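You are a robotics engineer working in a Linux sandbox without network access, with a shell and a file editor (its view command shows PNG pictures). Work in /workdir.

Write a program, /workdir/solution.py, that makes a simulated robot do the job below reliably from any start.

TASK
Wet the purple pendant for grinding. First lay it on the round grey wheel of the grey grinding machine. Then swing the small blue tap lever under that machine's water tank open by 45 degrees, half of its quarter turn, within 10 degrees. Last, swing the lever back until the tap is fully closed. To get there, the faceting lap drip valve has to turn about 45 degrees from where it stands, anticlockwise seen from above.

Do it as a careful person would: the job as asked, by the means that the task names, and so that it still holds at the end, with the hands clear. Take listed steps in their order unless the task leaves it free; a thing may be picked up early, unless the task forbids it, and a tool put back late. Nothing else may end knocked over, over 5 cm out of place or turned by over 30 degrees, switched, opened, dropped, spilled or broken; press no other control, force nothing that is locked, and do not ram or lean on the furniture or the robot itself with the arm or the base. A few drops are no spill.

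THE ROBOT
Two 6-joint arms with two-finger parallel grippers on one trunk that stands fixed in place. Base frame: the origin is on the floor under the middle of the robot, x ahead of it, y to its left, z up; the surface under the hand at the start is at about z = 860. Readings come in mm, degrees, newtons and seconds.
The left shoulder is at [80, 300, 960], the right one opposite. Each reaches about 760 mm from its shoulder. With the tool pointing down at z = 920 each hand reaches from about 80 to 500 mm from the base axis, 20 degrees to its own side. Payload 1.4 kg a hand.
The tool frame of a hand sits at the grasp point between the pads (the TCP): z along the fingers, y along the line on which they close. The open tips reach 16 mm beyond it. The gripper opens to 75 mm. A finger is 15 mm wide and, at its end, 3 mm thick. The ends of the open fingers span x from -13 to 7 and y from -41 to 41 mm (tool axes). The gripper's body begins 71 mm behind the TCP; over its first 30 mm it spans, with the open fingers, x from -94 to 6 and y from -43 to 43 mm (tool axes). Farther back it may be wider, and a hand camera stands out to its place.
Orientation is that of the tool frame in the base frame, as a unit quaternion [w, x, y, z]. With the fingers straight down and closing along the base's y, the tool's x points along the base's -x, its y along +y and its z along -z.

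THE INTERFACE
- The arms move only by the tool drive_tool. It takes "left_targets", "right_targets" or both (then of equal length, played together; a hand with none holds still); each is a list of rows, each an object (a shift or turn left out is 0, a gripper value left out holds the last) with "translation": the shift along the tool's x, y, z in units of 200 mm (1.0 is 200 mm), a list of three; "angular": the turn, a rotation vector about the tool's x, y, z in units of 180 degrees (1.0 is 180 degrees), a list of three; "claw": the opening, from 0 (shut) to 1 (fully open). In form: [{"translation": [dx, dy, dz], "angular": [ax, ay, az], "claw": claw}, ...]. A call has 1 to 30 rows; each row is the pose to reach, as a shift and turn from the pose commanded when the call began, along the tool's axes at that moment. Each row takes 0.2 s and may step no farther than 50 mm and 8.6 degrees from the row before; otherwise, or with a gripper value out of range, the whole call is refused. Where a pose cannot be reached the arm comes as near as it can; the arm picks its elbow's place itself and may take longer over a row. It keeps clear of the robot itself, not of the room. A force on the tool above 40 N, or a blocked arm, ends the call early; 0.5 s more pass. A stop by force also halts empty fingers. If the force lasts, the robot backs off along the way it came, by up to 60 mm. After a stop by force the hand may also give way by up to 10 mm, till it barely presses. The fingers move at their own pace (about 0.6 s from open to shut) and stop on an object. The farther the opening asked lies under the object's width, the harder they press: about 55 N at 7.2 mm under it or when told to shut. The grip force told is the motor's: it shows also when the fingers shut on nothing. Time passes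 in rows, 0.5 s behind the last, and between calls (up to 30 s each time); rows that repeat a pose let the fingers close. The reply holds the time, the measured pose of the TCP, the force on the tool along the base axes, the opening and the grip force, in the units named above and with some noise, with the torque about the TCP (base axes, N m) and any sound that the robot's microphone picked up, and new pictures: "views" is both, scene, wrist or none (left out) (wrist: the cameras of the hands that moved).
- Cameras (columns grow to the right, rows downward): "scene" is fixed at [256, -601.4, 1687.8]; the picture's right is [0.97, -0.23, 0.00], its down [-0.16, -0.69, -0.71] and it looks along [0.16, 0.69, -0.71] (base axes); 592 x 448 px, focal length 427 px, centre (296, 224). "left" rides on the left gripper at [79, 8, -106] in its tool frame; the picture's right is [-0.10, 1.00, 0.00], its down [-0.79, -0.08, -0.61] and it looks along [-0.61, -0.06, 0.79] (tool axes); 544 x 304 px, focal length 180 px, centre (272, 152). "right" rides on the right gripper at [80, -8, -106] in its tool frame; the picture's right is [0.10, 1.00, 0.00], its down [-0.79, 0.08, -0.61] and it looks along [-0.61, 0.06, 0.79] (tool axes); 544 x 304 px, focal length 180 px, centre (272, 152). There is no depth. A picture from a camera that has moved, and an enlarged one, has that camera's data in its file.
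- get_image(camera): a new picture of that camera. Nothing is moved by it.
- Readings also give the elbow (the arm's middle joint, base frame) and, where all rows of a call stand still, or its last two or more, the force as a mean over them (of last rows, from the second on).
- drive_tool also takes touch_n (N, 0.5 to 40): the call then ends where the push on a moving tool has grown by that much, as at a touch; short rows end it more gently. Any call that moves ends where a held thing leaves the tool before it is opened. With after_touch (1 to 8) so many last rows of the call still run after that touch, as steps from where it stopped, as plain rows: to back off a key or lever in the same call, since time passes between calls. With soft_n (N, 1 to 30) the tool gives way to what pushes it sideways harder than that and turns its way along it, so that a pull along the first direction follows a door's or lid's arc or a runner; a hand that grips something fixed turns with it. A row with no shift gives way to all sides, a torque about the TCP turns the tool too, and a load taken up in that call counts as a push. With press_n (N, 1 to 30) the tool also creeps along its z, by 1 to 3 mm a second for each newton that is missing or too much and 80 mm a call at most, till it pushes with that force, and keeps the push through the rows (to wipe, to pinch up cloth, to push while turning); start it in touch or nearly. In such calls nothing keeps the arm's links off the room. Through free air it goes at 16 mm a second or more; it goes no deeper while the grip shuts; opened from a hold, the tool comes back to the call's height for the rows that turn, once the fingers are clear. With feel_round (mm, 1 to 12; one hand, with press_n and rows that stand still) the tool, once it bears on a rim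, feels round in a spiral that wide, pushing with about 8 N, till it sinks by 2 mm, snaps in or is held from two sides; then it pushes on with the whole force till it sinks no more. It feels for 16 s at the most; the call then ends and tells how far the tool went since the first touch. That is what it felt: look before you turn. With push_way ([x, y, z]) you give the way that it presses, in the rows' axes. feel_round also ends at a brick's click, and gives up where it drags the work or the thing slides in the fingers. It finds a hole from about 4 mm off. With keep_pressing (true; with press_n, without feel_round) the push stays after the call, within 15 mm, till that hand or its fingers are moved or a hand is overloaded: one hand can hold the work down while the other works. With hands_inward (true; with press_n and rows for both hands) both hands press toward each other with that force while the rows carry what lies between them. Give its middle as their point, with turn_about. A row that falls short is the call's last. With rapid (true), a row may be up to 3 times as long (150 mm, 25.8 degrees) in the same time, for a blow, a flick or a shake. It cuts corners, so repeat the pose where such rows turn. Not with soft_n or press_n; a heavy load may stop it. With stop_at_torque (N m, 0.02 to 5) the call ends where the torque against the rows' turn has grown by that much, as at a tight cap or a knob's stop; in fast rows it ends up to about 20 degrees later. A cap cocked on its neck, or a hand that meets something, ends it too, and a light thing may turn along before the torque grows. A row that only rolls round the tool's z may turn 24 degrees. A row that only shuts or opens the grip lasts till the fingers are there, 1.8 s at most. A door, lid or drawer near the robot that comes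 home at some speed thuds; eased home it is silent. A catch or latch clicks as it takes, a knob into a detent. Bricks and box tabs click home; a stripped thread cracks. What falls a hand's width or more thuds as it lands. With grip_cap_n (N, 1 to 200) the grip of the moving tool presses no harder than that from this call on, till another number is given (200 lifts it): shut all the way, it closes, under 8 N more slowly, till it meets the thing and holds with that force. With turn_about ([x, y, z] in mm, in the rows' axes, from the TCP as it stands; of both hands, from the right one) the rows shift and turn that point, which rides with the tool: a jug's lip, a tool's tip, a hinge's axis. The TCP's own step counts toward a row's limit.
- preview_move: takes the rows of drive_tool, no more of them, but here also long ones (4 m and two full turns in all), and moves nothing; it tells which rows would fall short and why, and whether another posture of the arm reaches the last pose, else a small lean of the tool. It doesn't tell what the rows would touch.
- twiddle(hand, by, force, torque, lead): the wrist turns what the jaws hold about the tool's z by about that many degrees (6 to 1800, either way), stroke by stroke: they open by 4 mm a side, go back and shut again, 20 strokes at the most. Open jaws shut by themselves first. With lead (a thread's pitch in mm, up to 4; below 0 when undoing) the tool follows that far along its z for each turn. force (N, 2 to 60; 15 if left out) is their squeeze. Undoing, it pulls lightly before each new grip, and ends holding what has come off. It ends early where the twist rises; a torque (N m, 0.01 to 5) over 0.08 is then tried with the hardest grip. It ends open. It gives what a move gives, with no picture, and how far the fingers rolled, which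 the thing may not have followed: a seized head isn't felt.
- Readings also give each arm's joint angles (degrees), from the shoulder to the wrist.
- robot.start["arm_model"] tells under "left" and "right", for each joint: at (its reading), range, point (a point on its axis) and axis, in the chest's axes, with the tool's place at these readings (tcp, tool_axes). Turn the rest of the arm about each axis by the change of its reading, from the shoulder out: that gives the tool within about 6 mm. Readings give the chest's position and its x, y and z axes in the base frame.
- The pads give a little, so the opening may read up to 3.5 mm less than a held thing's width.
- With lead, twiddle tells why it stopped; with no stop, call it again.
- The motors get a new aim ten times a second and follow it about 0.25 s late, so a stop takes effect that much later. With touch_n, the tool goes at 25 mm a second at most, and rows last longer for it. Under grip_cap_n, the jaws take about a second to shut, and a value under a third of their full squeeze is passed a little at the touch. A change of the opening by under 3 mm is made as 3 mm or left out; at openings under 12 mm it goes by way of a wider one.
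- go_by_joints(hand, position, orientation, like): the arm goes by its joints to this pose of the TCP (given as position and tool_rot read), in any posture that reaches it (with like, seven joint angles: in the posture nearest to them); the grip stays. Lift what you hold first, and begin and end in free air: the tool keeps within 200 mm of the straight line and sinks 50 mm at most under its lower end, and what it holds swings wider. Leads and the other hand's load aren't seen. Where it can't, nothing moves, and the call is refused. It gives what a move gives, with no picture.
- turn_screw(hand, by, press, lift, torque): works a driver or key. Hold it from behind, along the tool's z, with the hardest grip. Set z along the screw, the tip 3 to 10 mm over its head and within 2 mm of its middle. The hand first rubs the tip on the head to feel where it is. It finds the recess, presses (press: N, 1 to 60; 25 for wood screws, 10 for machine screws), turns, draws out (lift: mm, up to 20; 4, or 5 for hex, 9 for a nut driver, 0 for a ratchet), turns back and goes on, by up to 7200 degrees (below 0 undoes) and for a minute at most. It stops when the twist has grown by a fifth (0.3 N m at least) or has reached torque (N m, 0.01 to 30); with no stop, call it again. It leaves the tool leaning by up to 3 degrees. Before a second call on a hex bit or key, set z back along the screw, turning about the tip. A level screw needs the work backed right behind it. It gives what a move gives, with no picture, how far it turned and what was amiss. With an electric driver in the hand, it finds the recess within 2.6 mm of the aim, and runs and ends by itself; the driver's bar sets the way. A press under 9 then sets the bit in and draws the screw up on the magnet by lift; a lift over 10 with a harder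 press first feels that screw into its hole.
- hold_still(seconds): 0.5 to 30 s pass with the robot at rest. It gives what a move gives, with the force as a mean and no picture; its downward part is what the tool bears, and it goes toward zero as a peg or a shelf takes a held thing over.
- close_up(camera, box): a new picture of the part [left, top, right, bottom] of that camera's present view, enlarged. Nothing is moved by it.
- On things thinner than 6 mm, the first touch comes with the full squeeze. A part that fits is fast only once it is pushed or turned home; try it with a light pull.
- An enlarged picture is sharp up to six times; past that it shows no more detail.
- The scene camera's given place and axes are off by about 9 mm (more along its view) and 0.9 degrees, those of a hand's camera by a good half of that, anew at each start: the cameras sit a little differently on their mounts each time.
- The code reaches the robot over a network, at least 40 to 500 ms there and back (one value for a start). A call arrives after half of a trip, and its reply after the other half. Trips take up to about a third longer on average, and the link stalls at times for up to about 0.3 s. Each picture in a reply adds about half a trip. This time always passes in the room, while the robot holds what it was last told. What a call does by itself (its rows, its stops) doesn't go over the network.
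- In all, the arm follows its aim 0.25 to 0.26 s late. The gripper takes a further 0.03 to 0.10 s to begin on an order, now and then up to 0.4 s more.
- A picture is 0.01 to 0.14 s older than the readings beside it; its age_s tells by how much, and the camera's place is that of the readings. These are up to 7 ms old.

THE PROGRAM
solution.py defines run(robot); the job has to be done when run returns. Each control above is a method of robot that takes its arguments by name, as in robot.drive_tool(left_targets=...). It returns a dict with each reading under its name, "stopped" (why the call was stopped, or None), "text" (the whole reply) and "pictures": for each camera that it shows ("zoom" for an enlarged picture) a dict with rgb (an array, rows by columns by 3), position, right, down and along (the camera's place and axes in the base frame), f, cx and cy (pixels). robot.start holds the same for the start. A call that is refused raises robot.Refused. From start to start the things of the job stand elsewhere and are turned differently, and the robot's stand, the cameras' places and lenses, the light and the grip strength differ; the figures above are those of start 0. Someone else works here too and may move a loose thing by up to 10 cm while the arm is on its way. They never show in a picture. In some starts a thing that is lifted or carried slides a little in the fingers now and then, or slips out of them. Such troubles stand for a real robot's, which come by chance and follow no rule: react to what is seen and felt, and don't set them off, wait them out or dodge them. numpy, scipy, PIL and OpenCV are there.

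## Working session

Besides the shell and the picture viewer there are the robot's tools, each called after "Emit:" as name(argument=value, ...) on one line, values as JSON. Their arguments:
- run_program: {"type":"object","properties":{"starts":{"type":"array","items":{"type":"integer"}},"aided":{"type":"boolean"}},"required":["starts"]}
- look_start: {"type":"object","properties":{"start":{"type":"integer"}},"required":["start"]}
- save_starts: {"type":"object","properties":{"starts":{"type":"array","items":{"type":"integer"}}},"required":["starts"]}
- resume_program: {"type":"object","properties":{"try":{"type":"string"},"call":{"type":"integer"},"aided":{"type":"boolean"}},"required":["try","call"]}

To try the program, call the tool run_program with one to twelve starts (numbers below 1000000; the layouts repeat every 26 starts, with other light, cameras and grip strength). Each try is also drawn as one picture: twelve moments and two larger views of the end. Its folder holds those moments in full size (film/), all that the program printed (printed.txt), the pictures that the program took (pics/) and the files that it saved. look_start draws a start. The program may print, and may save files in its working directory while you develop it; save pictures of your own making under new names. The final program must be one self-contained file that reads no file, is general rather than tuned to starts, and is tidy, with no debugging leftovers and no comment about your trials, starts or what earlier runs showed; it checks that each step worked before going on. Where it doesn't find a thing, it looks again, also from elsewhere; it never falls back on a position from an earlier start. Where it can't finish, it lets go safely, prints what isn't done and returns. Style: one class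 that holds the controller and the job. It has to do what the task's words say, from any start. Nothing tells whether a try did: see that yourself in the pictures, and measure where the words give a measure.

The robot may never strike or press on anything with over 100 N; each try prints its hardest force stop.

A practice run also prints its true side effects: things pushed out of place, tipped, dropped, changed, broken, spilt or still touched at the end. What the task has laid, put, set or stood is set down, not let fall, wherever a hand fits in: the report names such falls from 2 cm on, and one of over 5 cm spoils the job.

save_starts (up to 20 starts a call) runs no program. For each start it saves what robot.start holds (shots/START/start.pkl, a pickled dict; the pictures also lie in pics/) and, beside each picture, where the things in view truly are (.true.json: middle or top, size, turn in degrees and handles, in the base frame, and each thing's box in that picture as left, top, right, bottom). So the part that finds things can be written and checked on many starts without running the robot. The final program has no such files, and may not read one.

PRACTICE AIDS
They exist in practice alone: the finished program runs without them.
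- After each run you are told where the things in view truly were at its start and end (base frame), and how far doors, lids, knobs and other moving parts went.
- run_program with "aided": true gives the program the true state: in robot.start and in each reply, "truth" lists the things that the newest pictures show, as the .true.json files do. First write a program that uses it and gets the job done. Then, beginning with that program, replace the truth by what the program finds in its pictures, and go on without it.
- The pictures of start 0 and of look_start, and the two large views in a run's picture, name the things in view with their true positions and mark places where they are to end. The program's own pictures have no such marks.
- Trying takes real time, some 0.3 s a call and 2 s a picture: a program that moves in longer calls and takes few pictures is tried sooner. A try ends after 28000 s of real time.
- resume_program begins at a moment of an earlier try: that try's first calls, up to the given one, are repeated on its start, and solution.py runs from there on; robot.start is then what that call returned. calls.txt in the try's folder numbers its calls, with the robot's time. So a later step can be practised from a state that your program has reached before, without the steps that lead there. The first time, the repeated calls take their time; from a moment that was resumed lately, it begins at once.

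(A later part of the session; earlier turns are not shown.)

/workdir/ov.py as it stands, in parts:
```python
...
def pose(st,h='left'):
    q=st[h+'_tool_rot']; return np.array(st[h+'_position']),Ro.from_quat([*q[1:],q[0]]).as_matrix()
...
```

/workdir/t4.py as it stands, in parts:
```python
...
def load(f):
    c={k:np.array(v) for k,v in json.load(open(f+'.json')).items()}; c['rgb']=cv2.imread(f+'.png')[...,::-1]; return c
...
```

View /workdir/a.png

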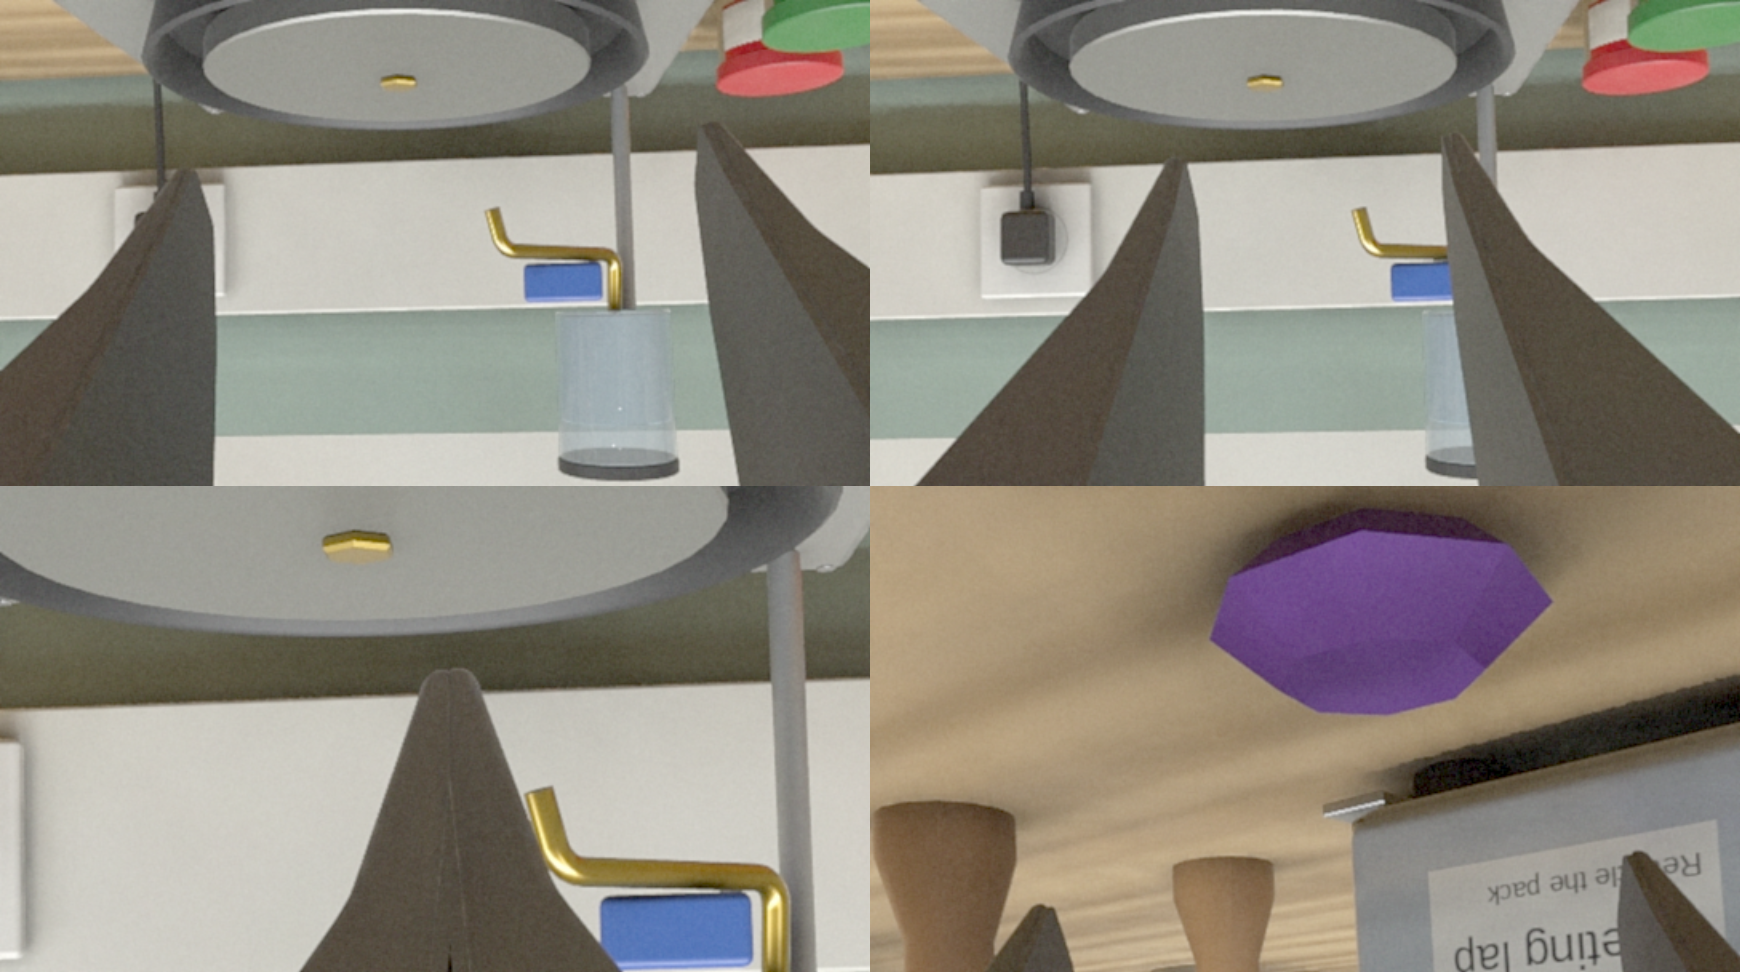

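```bash
cd /workdir; cat > t7.py <<'E'
from t4 import *
from ov import pose
L=pickle.load(open('runs/005_start20/log.pkl','rb'))
CAM=np.array([79.4,7.6,-106.]); AX=np.array([[-0.097,0.995,0],[-0.787,-0.077,-0.612],[-0.609,-0.059,0.791]]); AX=Ro.from_matrix(AX).as_matrix()
# nominal mount from start readings
ms={'left':[],'right':[]}
for s in range(26):
    d=pickle.load(open(f'shots/{s}/start.pkl','rb'))
    for h in ms:
        p,R=pose(d,h); c=d['pictures'][h]; ms[h].append(np.r_[(c['position']-p)@R,c['right']@R,c['down']@R,c['along']@R])
for h in ms: print(h,np.mean(ms[h],0).round(4).tolist(),np.std(ms[h],0))
m=np.mean(ms['left'],0); CAM=m[:3]; AX=Ro.from_matrix(m[3:].reshape(3,3)).as_matrix()
def model(x,s,g):
    t0,xc,tc,zc,xd,td,xe,xf=x
    P=np.array([[xd,td,-45],[xc,tc,zc],[7,t0,16],[7,0,16],[xe,0,16],[xf,0,-12]],float); P[:,1]=s*(P[:,1]+g/2); return P
def pr(c,e,P):
    d=(P-CAM-e[:3])@AX.T@Ro.from_rotvec(e[3:],degrees=True).as_matrix()
    return np.stack([c['cx']+c['f']*d[:,0]/d[:,2],c['cy']+c['f']*d[:,1]/d[:,2]],1)
def segd(Q,uv):
    a=uv[:-1];e=uv[1:]-a; t=np.clip(((Q[:,None]-a)*e).sum(-1)/(e*e).sum(-1),0,1); 
    t0=((Q[:,None]-a)*e).sum(-1)/(e*e).sum(-1); t[:,0]=np.minimum(t0[:,0],1)
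    if len(a)==5: t[:,-1]=np.maximum(t0[:,-1],0)
    v=Q[:,None]-a-t[...,None]*e; d=np.linalg.norm(v,axis=-1); k=d.argmin(1); i=np.arange(len(Q))
    return d[i,k]*np.sign(v[i,k,0]*e[k,1]-v[i,k,1]*e[k,0])
cl={(2,-1):[(0,371),(84,292),(178,170),(194,170),(213,226),(214,486)],(2,1):[(870,267),(812,232),(722,124),(702,124),(695,178),(739,486)],
(6,-1):[(47,486),(232,277),(299,158),(315,158),(327,210),(334,486)],(6,1):[(870,430),(660,246),(592,135),(574,135),(572,186),(609,486)],
(4,-1):[(300,486),(350,418),(428,187),(449,184)],(4,1):[(620,486),(558,400),(473,185),(449,184)]}
data={}
for (i,s),pts in cl.items():
    pts=np.array(pts)/1.6; g=cv2.GaussianBlur(L[i]['pic']['rgb'].astype(np.float32),(0,0),0.7); Q=[]
    for a,b in zip(pts[:-1],pts[1:]):
        l=np.linalg.norm(b-a); n=np.array([(b-a)[1],-(b-a)[0]])/l
        for u in np.arange(3,l-3,2):
            t=np.arange(-3,3.01,.25); q=a+(b-a)*u/l+t[:,None]*n
            v=np.stack([map_coordinates(g[...,k],[q[:,1]-.5,q[:,0]-.5],order=1,mode='nearest') for k in range(3)],1)
            w=(np.diff(v,axis=0)**2).sum(1)**2; Q.append((w@(q[1:]+q[:-1])/2)/w.sum())
    data[i,s]=(np.array(Q),pts)
def res(x,w):
    r=[x[8:11]/8,x[11:]/0.3]
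    for (i,s),(Q,pts) in data.items():
        uv=pr(L[i]['pic'],x[8:],model(x[:8],s,L[i]['state']['left_finger_gap']))[:len(pts)]
        r+=[segd(Q,uv)*(1-w)+0,(uv-pts)[1:5].ravel()*(w+0.2)]
    return np.concatenate(r)
x=np.r_[2,7,7,-13,7,20,0,-18,np.zeros(6)]
for w in(0.9,0): o=least_squares(res,x,args=(w,),loss='soft_l1'); x=o.x; print(x,np.median(np.abs(o.fun)))
print('cam off in cam axes',AX@x[8:11])
E
python3 t7.py
```

```text
left [79.4255, 7.7426, -105.536, -0.0973, 0.9953, 0.0, -0.7871, -0.0769, -0.612, -0.6091, -0.0595, 0.7908] [0.4  0.27 0.28 0.   0.   0.   0.   0.   0.   0.   0.   0.  ]
right [79.4655, -7.7957, -107.2089, 0.0979, 0.9952, -0.0005, -0.7871, 0.0771, -0.612, -0.609, 0.0603, 0.7909] [0.93 0.69 0.7  0.   0.   0.   0.   0.   0.   0.   0.   0.  ]
[  1.91   8.63   6.48 -13.43  11.16  17.8   -2.66 -27.83  -6.62  -2.55  10.84  -0.07   0.02   0.22] 0.10295657316811764
[  1.68   8.8    6.55 -13.58  11.41  18.32  -6.53 -26.18  -5.03  -2.21  12.    -1.08  -0.06   0.29] 0.6291823194020724
cam off in cam axes [-1.71 -3.21 12.68]
```

```bash
cd /workdir; cat >> t7.py <<'E'
for (i,s),(Q,pts) in data.items():
    uv=pr(L[i]['pic'],x[8:],model(x[:8],s,L[i]['state']['left_finger_gap']))[:len(pts)]
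    print(i,s,segd(Q,uv)[::8].round(1))
E
python3 t7.py | tail -9
```

```text
[  1.91   8.63   6.48 -13.43  11.16  17.8   -2.66 -27.83  -6.62  -2.55  10.84  -0.07   0.02   0.22] 0.10295657316811764
[  1.68   8.8    6.55 -13.58  11.41  18.32  -6.53 -26.18  -5.03  -2.21  12.    -1.08  -0.06   0.29] 0.6291823194020724
cam off in cam axes [-1.71 -3.21 12.68]
2 -1 [-2.2 -1.8 -1.4 -1.1 -0.8 -1.1 -0.8 -0.3  1.2  2.9 -1.7  1.2  1.  -0.8 -0.2  0.   1.   1.2  0.9  0.8  0.7  0.2  0.1]
2 1 [ 1.6  1.1  0.9  1.2  0.5 -0.1 -0.6 -1.4  1.7 -1.2 -0.4  0.4  0.  -0.3 -0.6 -0.9 -0.9 -0.6 -0.4 -0.2  0.3  0.5]
6 -1 [-0.6 -0.3 -0.1  0.1  0.3  0.5  0.8  1.1  1.1  1.2  1.5  1.3  1.5  1.8  2.   2.1  0.1  0.1 -0.8 -0.7 -0.4 -0.4 -0.1 -0.3 -0.7 -0.9 -1.3 -1.8 -2.1]
6 1 [ 0.5  0.3  0.2  0.1 -0.  -0.3 -0.5 -0.8 -0.8 -0.9 -1.1 -1.3 -1.4 -2.1 -2.  -2.  -0.1 -0.6  0.2  0.2 -0.5 -0.  -0.4 -0.2  0.4  0.8  1.3  2.   2.3]
4 -1 [ 0.2  0.3  0.2 -0.1 -0.5 -0.6 -0.5 -0.5 -0.4 -0.4 -0.4 -0.3 -0.6]
4 1 [ 0.6  0.8  0.7  0.7 -0.2 -1.1 -2.  -0.3  0.9  0.8  0.7  0.6 -0.3  0.5]
```

```bash
cd /workdir; python3 - <<'E'
s=open('t7.py').read()
s=s[:s.index('def res(x,w)')]
s+='''
def lined(Q,uv,pts):
    a=pts[:-1];e=pts[1:]-a; t=np.clip(((Q[:,None]-a)*e).sum(-1)/(e*e).sum(-1),0,1); k=np.linalg.norm(Q[:,None]-a-t[...,None]*e,axis=-1).argmin(1)
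    e=(uv[1:]-uv[:-1])[k]; v=Q-uv[k]; return (v[:,0]*e[:,1]-v[:,1]*e[:,0])/np.linalg.norm(e,axis=1)
def res(x):
    r=[x[8:11]/8,x[11:]/0.3]
    for (i,s),(Q,pts) in data.items():
        uv=pr(L[i]['pic'],x[8:],model(x[:8],s,L[i]['state']['left_finger_gap']))[:len(pts)]
        r+=[lined(Q,uv,pts),(uv-pts)[1:5].ravel()*0.5]
    return np.concatenate(r)
x=np.r_[1.91,8.63,6.48,-13.43,11.16,17.8,-2.66,-27.83,-6.62,-2.55,10.84,0,0,0]
o=least_squares(res,x,loss='soft_l1'); x=o.x; print(x,np.median(np.abs(o.fun)))
for (i,s),(Q,pts) in data.items():
    uv=pr(L[i]['pic'],x[8:],model(x[:8],s,L[i]['state']['left_finger_gap']))[:len(pts)]
    print(i,s,lined(Q,uv,pts)[::8].round(1))
'''
open('t7.py','w').write(s)
E
python3 t7.py | tail -7
```

```text
[  1.71  11.48   6.53 -12.73  17.52  18.74  -5.8  -21.91   5.39  -2.2   19.7   -6.8    0.39   0.63] 0.6399078568996915
2 -1 [-2.2 -1.7 -1.3 -1.1 -0.7 -1.1 -0.8 -0.4  1.   2.7 -1.7  1.   0.1 -0.5  0.   0.3  1.2  1.3  0.9  0.8  0.7  0.1 -0. ]
2 1 [ 1.6  1.1  0.8  1.1  0.6  0.  -0.4 -1.2  1.3 -1.   1.   0.1 -0.2 -0.5 -0.8 -1.  -1.  -0.6 -0.4 -0.2  0.4  0.7]
6 -1 [-0.6 -0.3 -0.2  0.1  0.3  0.5  0.8  1.1  1.1  1.2  1.5  1.4  1.5  1.8  1.9  1.9  0.3 -0.1 -1.  -0.6 -0.3 -0.3 -0.  -0.2 -0.7 -0.9 -1.3 -1.9 -2.2]
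6 1 [ 0.5  0.2  0.1  0.  -0.  -0.4 -0.5 -0.8 -0.8 -0.9 -1.1 -1.3 -1.5 -2.1 -1.9 -1.9 -0.2 -0.4  0.1  0.1 -0.6 -0.1 -0.5 -0.2  0.3  0.8  1.3  2.   2.4]
4 -1 [ 0.2  0.2  0.2  0.  -0.4 -0.5 -0.5 -0.5 -0.4 -0.4 -0.4 -0.4 -0.7]
4 1 [ 0.6  0.8  0.8  0.8 -0.2 -1.1 -2.1 -0.3  0.9  0.7  0.7  0.5 -0.3 -0.2]
```

```bash
cd /workdir; python3 - <<'E'
s=open('t7.py').read()
s=s[:s.index('def res(x)')]
s+='''
def model(x,s,g):
    t0,xc,tc,zc,xd,td,xe,xf,df,de=x
    P=np.array([[xd,td,-40],[xc,tc,zc],[7,t0,16],[7,0,16],[xe,de,16],[xf,df,-12]],float); P[:,1]=s*(P[:,1]+g/2); return P
def gap(i,x): return x[16] if i==4 else L[i]['state']['left_finger_gap']
def res(x):
    r=[x[10:13]/8,x[13:16]/0.05,x[9:10]]
    for (i,s),(Q,pts) in data.items():
        uv=pr(L[i]['pic'],x[10:16],model(x[:10],s,gap(i,x)))[:len(pts)]
        r+=[lined(Q,uv,pts),(uv-pts)[1:5].ravel()*0.5]
    return np.concatenate(r)
x=np.r_[1.91,8.63,6.48,-13.43,11.16,17.8,-2.66,-27.83,0,0,-6.62,-2.55,10.84,0,0,0,-1]
o=least_squares(res,x,loss='soft_l1'); x=o.x; print(x,np.median(np.abs(o.fun)))
for (i,s),(Q,pts) in data.items():
    uv=pr(L[i]['pic'],x[10:16],model(x[:10],s,gap(i,x)))[:len(pts)]
    print(i,s,lined(Q,uv,pts)[::8].round(1))
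'''
open('t7.py','w').write(s)
E
python3 t7.py | tail -7
```

```text
[  2.66   6.75   7.65 -11.42   7.96  18.54  -4.47 -30.65   0.92  -0.17  -6.52  -1.71  10.04  -0.    -0.32   0.13  -1.89] 0.2950833354602943
2 -1 [-0.5 -0.3 -0.1 -0.   0.1 -0.3 -0.4 -0.4  0.6  1.9 -1.3  0.1 -0.2 -0.4  0.1  0.2  1.   1.1  0.6  0.4  0.1 -0.5 -0.8]
2 1 [ 0.1 -0.2 -0.1  0.4  0.3  0.2  0.2 -0.1  2.7 -0.   1.3  0.4  0.1 -0.2 -0.5 -0.7 -0.6 -0.2 -0.   0.2  0.9  1.1]
6 -1 [-0.5 -0.3 -0.3 -0.1 -0.   0.1  0.2  0.4  0.3  0.3  0.4  0.1 -0.   0.1 -0.  -0.1 -0.4 -0.5 -0.9 -0.4  0.   0.2  0.6  0.6  0.3  0.2 -0.1 -0.5 -0.6]
6 1 [-0.2 -0.2 -0.2 -0.1  0.  -0.1 -0.1 -0.2  0.   0.   0.   0.3  0.3 -0.2  0.2  0.4  0.6  0.4  0.7  0.4 -0.5 -0.2 -0.8 -0.8 -0.5 -0.3 -0.   0.4  0.5]
4 -1 [ 0.4  0.4  0.3  0.3 -0.2 -0.2 -0.1 -0.2 -0.  -0.  -0.   0.  -0.2]
4 1 [ 0.2  0.6  0.7  0.8 -0.2 -1.2 -2.2 -0.5  0.6  0.4  0.3  0.1 -0.8 -1.2]
```

```bash
cd /workdir; cat > core.py <<'E'
"""Wet the purple pendant: lay it on the lap's wheel, open the drip tap half way, close it again.

The scene camera gives the rough layout. Everything that has to be exact is steered by the hand's camera, which is
first calibrated on the fingers: the outlines of pendant, wheel and lever give their poses relative to the fingertips.
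Lengths are in mm, angles in degrees.
"""
import itertools

import cv2
import numpy as np
from scipy.ndimage import map_coordinates
from scipy.spatial.transform import Rotation

UP = np.array([0.0, 0.0, 1.0])
SIDE = {"left": 1, "right": -1}

# Heights.
BENCH_Z = 860.0
DECK_Z = BENCH_Z + 70
WHEEL_Z = BENCH_Z + 97
STICK_Z = BENCH_Z + 116
TRAVEL_Z = BENCH_Z + 160

# The machine, in its own frame: origin on the wheel's axis, x towards its back, y to the left.
WHEEL_RADIUS = 84.5
PAN_RADIUS = 108.0
LEVER_AT = np.array([65.0, 75.0, BENCH_Z + 188])
LID_AT = np.array([110.0, 105.0, BENCH_Z + 289])
LEVER_SIZE = np.array([10.0, 40.0, 20.0])
# Upright blocks with rounded corners: middle x, y, half sizes x, y, corner radius, bottom, top.
DECK = (-30, 0, 170, 140, 0, BENCH_Z, DECK_Z)
MACHINE_BLOCKS = (
    DECK,
    (0, 0, 0, 0, PAN_RADIUS, DECK_Z, WHEEL_Z),          # splash pan
    (-180, 110, 15, 10, 0, DECK_Z, DECK_Z + 32),        # power switch
    (-172, -95, 15, 33, 0, DECK_Z, DECK_Z + 22),        # display
    (110, 105, 0, 0, 33, DECK_Z, LID_AT[2]),            # tank and its post
    (55, 62, 0, 0, 35, WHEEL_Z + 53, LEVER_AT[2] + 10),  # pipe and lever
)

PENDANT_RADIUS = 20.0
PENDANT_HALF_HEIGHT = 7.0

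# Hue from, hue to, least saturation.
PURPLE = (250, 335, 0.33)
BLUE = (212, 246, 0.38)
RED = (345, 370, 0.6)

# The hand, in its tool frame.
TIP = np.array([7.0, 0.0, 16.0])  # corner of the fingertips on the camera's side
FINGER_EDGE = np.array([[8.0, 18.5, -40], [6.8, 7.6, -11.4], [7, 2.7, 16], [7, 0, 16], [-4.5, 0, 16], [-30.6, 0.9, -12]])
FULL_GAP = 75.0

PICK_TILT = 45.0     # of the fingers from straight down; any flatter and the camera nears the bench
PICK_GAP = 62.0
LAY_RADIUS = 35.0    # from the wheel's axis: just clear of its nut
PUSH_RADIUS = 14.0   # from the lever's pivot
OPEN_ANGLE = 45.0


def rotation(vector):
    return Rotation.from_rotvec(vector, degrees=True).as_matrix()


def rotation_vector(matrix):
    return Rotation.from_matrix(matrix).as_rotvec(degrees=True)


def yawed(angle):
    return rotation(UP * angle)


def heading(vector):
    return np.degrees(np.arctan2(vector[1], vector[0]))


def wrapped(angle, period=360.0):
    return (angle + period / 2) % period - period / 2


def levelled(normal):
    """The smallest rotation that takes the vertical to this normal."""
    return rotation(np.degrees(np.cross(UP, normal)) / np.sinc(np.arccos(np.clip(normal[2], -1, 1)) / np.pi))


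def attitude(azimuth, tilt, roll=0.0):
    """Tool axes for fingers that lean from straight down towards the azimuth; roll 90 puts the camera on the left."""
    return yawed(azimuth) @ rotation([0, -tilt, 0]) @ np.diag([-1.0, 1.0, -1.0]) @ yawed(roll)


def ring(radius, count, z=0.0):
    angles = np.arange(count) * 2 * np.pi / count
    return np.column_stack([radius * np.cos(angles), radius * np.sin(angles), np.full(count, z)])


def grid(*axes):
    return np.array(list(itertools.product(*axes)), float)


def rounded_box(size, radius):
    rays = grid(*[(0, 0.5, 1)] * 3)
    rays = rays[rays.max(1) == 1]
    corner = size / 2 - radius + radius * rays / np.linalg.norm(rays, axis=1)[:, None]
    return np.vstack([corner * signs for signs in grid(*[(1, -1)] * 3)])


def hand_envelope(gap):
    """Points on the fingers, the gripper's body and the camera with its stalk."""
    parts = [grid(np.linspace(back, 8, 5), np.array([-1, 1]) * (gap / 2 + thickness), [z])
             for z, back, thickness in ((16, -5, 3), (0, -18, 6), (-12, -30, 8), (-30, -45, 15), (-45, -62, 21),
                                        (-58, -78, 27), (-71, -94, 27))]
    parts.append(grid(np.linspace(-94, 6, 6), np.linspace(-43, 43, 5), (-85, -100)))
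    parts += [ring(35, 10, z) + [-43, 0, 0] for z in range(-120, -241, -30)]
    parts.append(grid(np.linspace(0, 70, 6), (-12, 12), (-120,)))
    parts.append(grid((76, 100), (-19, 0, 19), (-106, -130)))
    return np.vstack(parts)


def block_distance(points, block):
    x, y, half_x, half_y, radius, bottom, top = block
    over = np.abs(points[:, :2] - [x, y]) - [half_x, half_y]
    flat = np.linalg.norm(np.maximum(over, 0), axis=1) + np.minimum(over.max(1), 0) - radius
    tall = np.maximum(points[:, 2] - top, bottom - points[:, 2])
    return np.hypot(np.maximum(flat, 0), np.maximum(tall, 0)) + np.minimum(np.maximum(flat, tall), 0)


PENDANT_SHAPE = np.vstack([ring(PENDANT_RADIUS, 8), ring(12, 8, PENDANT_HALF_HEIGHT), ring(12, 8, -PENDANT_HALF_HEIGHT)])
LEVER_SHAPE = rounded_box(LEVER_SIZE, 3.0)


def camera_axes(picture):
    return np.column_stack([picture["right"], picture["down"], picture["along"]])


def depth_of(picture, points):
    return (points - picture["position"]) @ picture["along"]


def project(picture, points):
    local = (points - picture["position"]) @ camera_axes(picture)
    return picture["f"] * local[..., :2] / np.maximum(local[..., 2:], 1.0) + [picture["cx"], picture["cy"]]


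def ray_through(picture, pixel):
    """The line of sight, scaled to one unit of depth."""
    return camera_axes(picture) @ np.append((pixel - np.array([picture["cx"], picture["cy"]])) / picture["f"], 1.0)


def at_height(picture, pixel, z):
    ray = ray_through(picture, pixel)
    return picture["position"] + ray * (z - picture["position"][2]) / min(ray[2], -1e-3)


def sample(plane, pixels):
    return map_coordinates(plane, [pixels[..., 1] - 0.5, pixels[..., 0] - 0.5], order=1, mode="nearest")


def log_brightness(picture, blur=1.0):
    return np.log(cv2.GaussianBlur(picture["rgb"].astype(np.float32).mean(2), (0, 0), blur) + 10)


def blobs(picture, colour, least_area=6):
    """Patches of a colour as (area, middle pixel, mask), the largest first."""
    smooth = cv2.GaussianBlur(picture["rgb"].astype(np.float32) / 255, (0, 0), 0.7)
    hue, saturation, value = cv2.split(cv2.cvtColor(smooth, cv2.COLOR_RGB2HSV))
    mask = ((hue - colour[0]) % 360 < colour[1] - colour[0]) & (saturation > colour[2]) & (value > 0.07)
    count, labels, stats, middles = cv2.connectedComponentsWithStats(mask.astype(np.uint8))
    order = sorted(range(1, count), key=lambda k: -stats[k, 4])[:40]
    return [(stats[k, 4], middles[k] + 0.5, labels == k) for k in order if stats[k, 4] >= least_area]


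def nearest_sides(pixels, corners):
    """For each pixel the nearest side of the corners' convex hull: its two ends, its normal and the distance out."""
    first = cv2.convexHull(corners.astype(np.float32), returnPoints=False)[:, 0]
    second = np.roll(first, -1)
    sides = corners[second] - corners[first]
    normals = sides[:, ::-1] * [1, -1] / (np.linalg.norm(sides, axis=1)[:, None] + 1e-9)
    distances = pixels @ normals.T - (normals * corners[first]).sum(1)
    k = distances.argmax(1)
    return first[k], second[k], normals[k], distances.max(1)


def convex_outline(picture, mask):
    """Exact edge pixels of a mask, without the dents that things in front of it leave and the picture's border."""
    contours = cv2.findContours(mask.astype(np.uint8), cv2.RETR_EXTERNAL, cv2.CHAIN_APPROX_NONE)[0]
    pixels = np.vstack(contours)[:, 0] + 0.5
    _, _, normals, distances = nearest_sides(pixels, pixels)
    keep = (distances > -2) & (pixels > 3).all(1) & (pixels < np.array(mask.shape[::-1]) - 3).all(1)
    pixels, normals = pixels[keep], normals[keep]
    steps = np.arange(-3.5, 3.6, 0.5)
    probes = pixels[:, None] + steps[:, None] * normals[:, None]
    change = sum(np.diff(sample(picture["rgb"][..., k].astype(float), probes)) ** 2 for k in range(3)) ** 2 + 1e-9
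    return pixels + normals * (change @ (steps[1:] - 0.25) / change.sum(1))[:, None]


def refine_pose(picture, match, centre, turn, spread, scales):
    """Robust Gauss-Newton fit of a pose to edge pixels, held to its start by the spread (3 shifts, 3 turns).

    match(centre, turn, scale) pairs model points with the pixels seen for them and the edge's normals there.
    Returns the pose and the remaining distance of each pair in pixels.
    """
    total, stiffness = np.zeros(6), np.asarray(spread, float) ** -2
    for scale in scales:
        points, seen, normals = match(centre, turn, scale)
        pixels = project(picture, points)
        misses = ((seen - pixels) * normals).sum(1)
        slopes = ((project(picture, points[:, None] + np.eye(3) * 0.01) - pixels[:, None]) * normals[:, None]).sum(2) * 100
        jacobian = np.hstack([slopes, np.radians(np.cross(points - centre, slopes))])
        weighted = jacobian.T * (1 + (misses / scale) ** 2) ** -2 * 150 / (len(misses) + 20) / scale
        step = np.linalg.solve(weighted @ jacobian + np.diag(stiffness), weighted @ misses - stiffness * total)
        total += step
        centre, turn = centre + step[:3], rotation(step[3:]) @ turn
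    return centre, turn, misses


def fit_solid(picture, mask, shape, depth, turns, spread):
    """Pose of a convex solid from its outline, tried from several turns; also the share of its outline that fits."""
    seen = convex_outline(picture, mask)
    if len(seen) < 30:
        return None

    def match(centre, turn, _):
        points = centre + shape @ turn.T
        corners = project(picture, points)
        first, second, normals, _ = nearest_sides(seen, corners)
        sides = corners[second] - corners[first]
        share = np.clip(((seen - corners[first]) * sides).sum(1) / ((sides ** 2).sum(1) + 1e-9), 0, 1)[:, None]
        return points[first] * (1 - share) + points[second] * share, seen, normals

    start = picture["position"] + depth * ray_through(picture, (seen.min(0) + seen.max(0)) / 2)
    scales = np.maximum(np.geomspace(6 * picture["f"] / depth, 0.5, 24), 1.5)
    fits = []
    for turn in turns:
        centre, turn, misses = refine_pose(picture, match, start, turn, spread, scales)
        hull = cv2.convexHull(project(picture, centre + shape @ turn.T).astype(np.float32))
        fits.append((centre, turn, 1.1 * np.sum(1 / (1 + (misses / 1.5) ** 4)) / cv2.arcLength(hull, True)))
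    return max(fits, key=lambda fit: fit[2])


def fit_edges(picture, points, tangents, centre, turn, shifts, spread):
    """Pose of a thing from edges that are brighter on their left in the picture; also the share of them found.

    The shifts are tried first, then the best of them is refined.
    """
    brightness = log_brightness(picture)

    def placed(centre, turn):
        world = centre + points @ turn.T
        pixels = project(picture, world)
        along = project(picture, world + tangents @ turn.T * 0.1) - pixels
        return world, pixels, along[:, ::-1] * [1, -1] / np.linalg.norm(along, axis=1)[:, None]

    def match(centre, turn, scale):
        world, pixels, normals = placed(centre, turn)
        steps = np.linspace(-2, 2, 25) * (scale + 1)
        probes = pixels[:, None] + steps[:, None] * normals[:, None]
        rises = np.diff(np.exp(sample(brightness, probes)))
        near = np.abs(np.arange(24) - rises.argmax(1)[:, None]) <= 4
        weights = np.maximum(rises, 0) ** 2 * near + 1e-9
        seen = pixels + normals * (weights @ (steps[1:] + steps[:-1]) / 2 / weights.sum(1))[:, None]
        found = sample(brightness, seen + 2.5 * normals) - sample(brightness, seen - 2.5 * normals) > 0.12
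        found &= (pixels > 3).all(1) & (pixels < np.array(brightness.shape[::-1]) - 3).all(1)
        return world[found], seen[found], normals[found]

    world, _, normals = placed(centre, turn)
    tried = project(picture, world[::2] + shifts[:, None])
    contrast = sample(brightness, tried + 5 * normals[::2]) - sample(brightness, tried - 5 * normals[::2])
    centre = centre + shifts[np.clip(contrast, -0.2, 0.4).mean(1).argmax()]
    centre, turn, misses = refine_pose(picture, match, centre, turn, spread, (6, 5, 4, 3, 3, 2, 2, 1.5, 1.5, 1.5))
    return centre, turn, np.sum(np.abs(misses) < 1.5) / len(points)


def fit_wheel(picture, guess, reach, spread):
    """Middle and axes of the wheel's top, which is lighter than the pan round it, within reach of the guess."""
    steps = np.linspace(-reach, reach, 21)
    shifts = grid(steps, steps, steps[::3]) @ camera_axes(picture).T
    points = ring(WHEEL_RADIUS, 160)
    return fit_edges(picture, points, np.cross(UP, points) / WHEEL_RADIUS, guess, np.eye(3), shifts, spread)


def fit_fingers(picture, position, axes, gap):
    """Where the open fingers, which are darker than what lies behind them, appear to be."""
    points, tangents = [], []
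    for side in (1, -1):
        edge = (FINGER_EDGE + [0, gap / 2, 0]) * [1, side, 1]
        for start, end, count in zip(edge, edge[1:], (14, 18, 3, 5, 14)):
            points += list(start + np.linspace(0.2, 0.8, count)[:, None] * (end - start))
            tangents += [side * (start - end) / np.linalg.norm(end - start)] * count
    steps = np.arange(-12, 12.1, 1.0)
    shifts = grid(steps, steps, np.arange(-20, 21, 2.5)) @ camera_axes(picture).T
    return fit_edges(picture, np.array(points), np.array(tangents), position, axes, shifts, (20, 20, 20, 0.3, 0.3, 0.3))


def spot_machine(picture):
    """Rough place of the wheel and yaw of the machine: a blue lever with a light disc in a dark ring beside it."""
    brightness = log_brightness(picture, 0.7)
    best = (0.15, None)
    for area, pixel, _ in blobs(picture, BLUE):
        lever = at_height(picture, pixel, LEVER_AT[2])
        if not 100 < area * (depth_of(picture, lever) / picture["f"]) ** 2 < 1500 or np.hypot(*lever[:2]) > 1200:
            continue
        for yaw, stretch in grid(range(0, 360, 3), (0.88, 0.94, 1.0, 1.06, 1.12)):
            wheel = np.append((lever - stretch * yawed(yaw) @ LEVER_AT)[:2], WHEEL_Z)
            disc, pan = (sample(brightness, project(picture, wheel + ring(r, 36))) for r in (74, 96))
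            lid = sample(brightness, project(picture, lever + yawed(yaw) @ (LID_AT - LEVER_AT) + ring(15, 6)))
            score = np.clip(disc - pan, -0.3, 0.5).mean() - 0.3 * np.abs(disc - np.median(disc)).mean()
            score -= 0.15 * (np.median(lid) > np.median(disc))
            if score > best[0]:
                best = (score, (wheel, yaw))
    return best[1]
E
cat > t8.py <<'E'
import pickle,json,time
from core import *
from ov import pose
np.set_printoptions(suppress=True,precision=1,linewidth=150)
off={'left':[],'right':[]}
for s in range(26):
    d=pickle.load(open(f'shots/{s}/start.pkl','rb')); T=json.load(open(f'shots/{s}/pics/000_scene.true.json'))['things']
    W=np.array([t for t in T if t['name']=='faceting lap wheel'][0]['centre'])+[0,0,10]
    t=time.time(); m=spot_machine(d['pictures']['scene']); o=f'{s} '+(str(m[0]-W)+' %.0f'%m[1] if m else 'NONE')
    if m:
        c,R,q=fit_wheel(d['pictures']['scene'],m[0],20,(30,30,10,.7,.7,.7)); o+=f' fit {c-W} {q:.2f}'
    for h in off:
        p,R=pose(d,h); c=dict(d['pictures'][h]); c['rgb']=cv2.resize(c['rgb'],None,fx=3,fy=3,interpolation=cv2.INTER_CUBIC)
        for k in('f','cx','cy'): c[k]*=3
        a,B,q=fit_fingers(c,p,R,75); o+=f' | {(a-p)@R} {q:.2f}'; off[h].append(np.r_[(a-p)@R,(a-p)@camera_axes(c),rotation_vector(R.T@B)])
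    print(o,'%.1fs'%(time.time()-t))
for h in off: print(np.mean(off[h],0),np.std(off[h],0))
E
python3 t8.py
```

```text
0 [-16.  -21.6   0. ] 3 fit [-18.9 -15.   -3.5] 1.00 | [-2.3  6.8 -4.4] 0.97 | [ 0.5 -1.8  7.4] 1.00 1.5s
1 [ 12.6 -31.7   0. ] 48 fit [  6.  -32.4   0.4] 1.00 | [-4.2 -1.2 -2.8] 0.94 | [ 1.2 -0.2 -2.6] 0.61 1.7s
2 [-15.7  -8.9   0. ] 0 fit [ -3.9 -13.8 -12.7] 0.98 | [-3.9 -1.4 -1.7] 0.98 | [-6.7  1.2  3.8] 1.00 1.1s
3 [16.  -2.8  0. ] 0 fit [ 4.4 -9.  11.6] 1.00 | [ 3.5  1.1 -3.8] 0.98 | [-2.8 -1.4  3.8] 0.86 1.3s
4 [-7.9 25.7  0. ] 0 fit [-14.1  20.9   0.9] 1.00 | [-3.2  3.7 -0.4] 0.98 | [ 0.7  0.5 -3.6] 0.97 0.9s
5 [15.6 -6.5  0. ] 357 fit [15.2 -3.1  4.8] 0.98 | [-1.   0.6  4.1] 0.99 | [-5.7  1.1  3.1] 0.99 1.1s
6 [-15.1 -10.3   0. ] 357 fit [ -6.1 -10.4  -0.6] 0.98 | [-1.3  1.9  2.2] 1.00 | [-1.5  1.3  4.2] 0.98 1.1s
7 [-24.8   8.2   0. ] 357 fit [-32.8   7.1   3.4] 1.00 | [-5.2 -0.4  4.7] 1.00 | [-11.6  -0.3   7.8] 0.98 0.9s
8 [-13.   15.5   0. ] 357 fit [-5.6 14.8 -0.4] 0.98 | [-8.9  0.1  3.8] 0.98 | [-4.3  2.   4.1] 0.97 1.1s
9 [33.2  0.1  0. ] 0 fit [14.9  8.7 13.8] 1.00 | [ 2.3 -2.3 -0.1] 0.96 | [ 1.4 -0.1 -7.6] 1.00 0.7s
10 [ -8.3 -12.    0. ] 357 fit [  2.4 -12.   -4.6] 0.98 | [ 5.7  0.1 -3.9] 0.84 | [-4.6 -1.7 -2.8] 1.00 0.9s
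11 [-18.9 -20.9   0. ] 0 fit [-14.9   1.8 -15.9] 1.00 | [-7.1 -1.9 -2.6] 0.96 | [-1.5 -2.8 -7.2] 0.97 0.9s
12 [ 18.1 -30.5   0. ] 48 fit [ 12.5 -30.6  -0.1] 1.00 | [-2.5 -2.1  5.2] 0.97 | [  6.7   1.  -14.9] 0.56 1.2s
13 [-22.  -11.7   0. ] 42 fit [-15.1 -10.2  -5.8] 0.97 | [-4.3 -6.1 14.4] 1.00 | [-8.7 -5.  11.8] 0.69 0.7s
14 [  6.9 -16.7   0. ] 0 fit [  3.4 -17.4  -1.3] 1.00 | [ 5.6  2.3 -0.8] 0.98 | [ 1.5  3.3 -9. ] 0.99 1.2s
15 [  5.1 -10.    0. ] 3 fit [-0.3 -2.5 -6.6] 1.00 | [-12.2   5.6  -8.4] 0.41 | [-2.5 -2.2  2.4] 0.99 1.0s
16 [-21.5  -3.3   0. ] 0 fit [-15.9   2.4 -11.4] 1.00 | [-5.9 -3.5  7.2] 0.98 | [-5.6 -6.3 -1.7] 0.98 1.0s
17 [ 2.9 -9.   0. ] 0 fit [-5.   2.1  7.9] 1.00 | [-2.3  3.1  2.2] 0.99 | [-1.7  2.3  6.2] 0.98 0.7s
18 [ 12.3 -10.1   0. ] 6 fit [ 4.3 -6.6  1. ] 0.97 | [-3.8 -0.1  3. ] 0.98 | [-2.4 -0.3 13.8] 1.00 1.2s
19 [18.9 -6.7  0. ] 0 fit [  8.6 -14.6   7.6] 1.00 | [1.7 3.3 2.7] 0.91 | [-2.9 -0.2 -6.4] 0.86 1.0s
20 [  8.8 -10.    0. ] 0 fit [ 4.1 -8.4 -3. ] 1.00 | [  6.3   2.2 -10.5] 0.98 | [ 2.5 -1.9 -5.2] 0.99 1.2s
21 [-18.7  10.1   0. ] 3 fit [-21.7  10.8   3. ] 1.00 | [  1.2   3.  -11.9] 0.98 | [-0.2  6.6 -1.4] 1.00 1.2s
22 [-14.   10.9   0. ] 0 fit [-5.6  6.6 -9.5] 1.00 | [-7.1 -0.3  5.9] 0.94 | [-6.5 -2.5  5.4] 0.98 0.9s
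23 [-4.4 14.7  0. ] 354 fit [ 5.3  6.5 -9.2] 0.99 | [ 2.2 -1.5  0.2] 1.00 | [  8.3   5.4 -17.7] 0.98 0.7s
24 [  6.4 -10.9   0. ] 357 fit [  9.1 -13.9   1.4] 0.98 | [-8.2 -4.4 -1.2] 1.00 | [-9.3  1.4  0.8] 0.94 0.7s
25 [ 9.5 18.3  0. ] 45 fit [ 9.8 11.1  1.7] 1.00 | [-8.9  1.   6.8] 0.97 | [-4.1 -6.8 -2. ] 0.64 1.2s
[-2.5  0.4  0.4  0.6  1.7  1.8  0.2 -0.1 -0. ] [4.8 2.9 5.7 2.9 4.2 6.2 0.3 0.2 0.2]
[-2.3 -0.3 -0.3 -0.5  2.   1.2 -0.1 -0.2 -0.1] [4.5 3.  7.4 3.2 3.3 8.  0.4 0.3 0.2]
```

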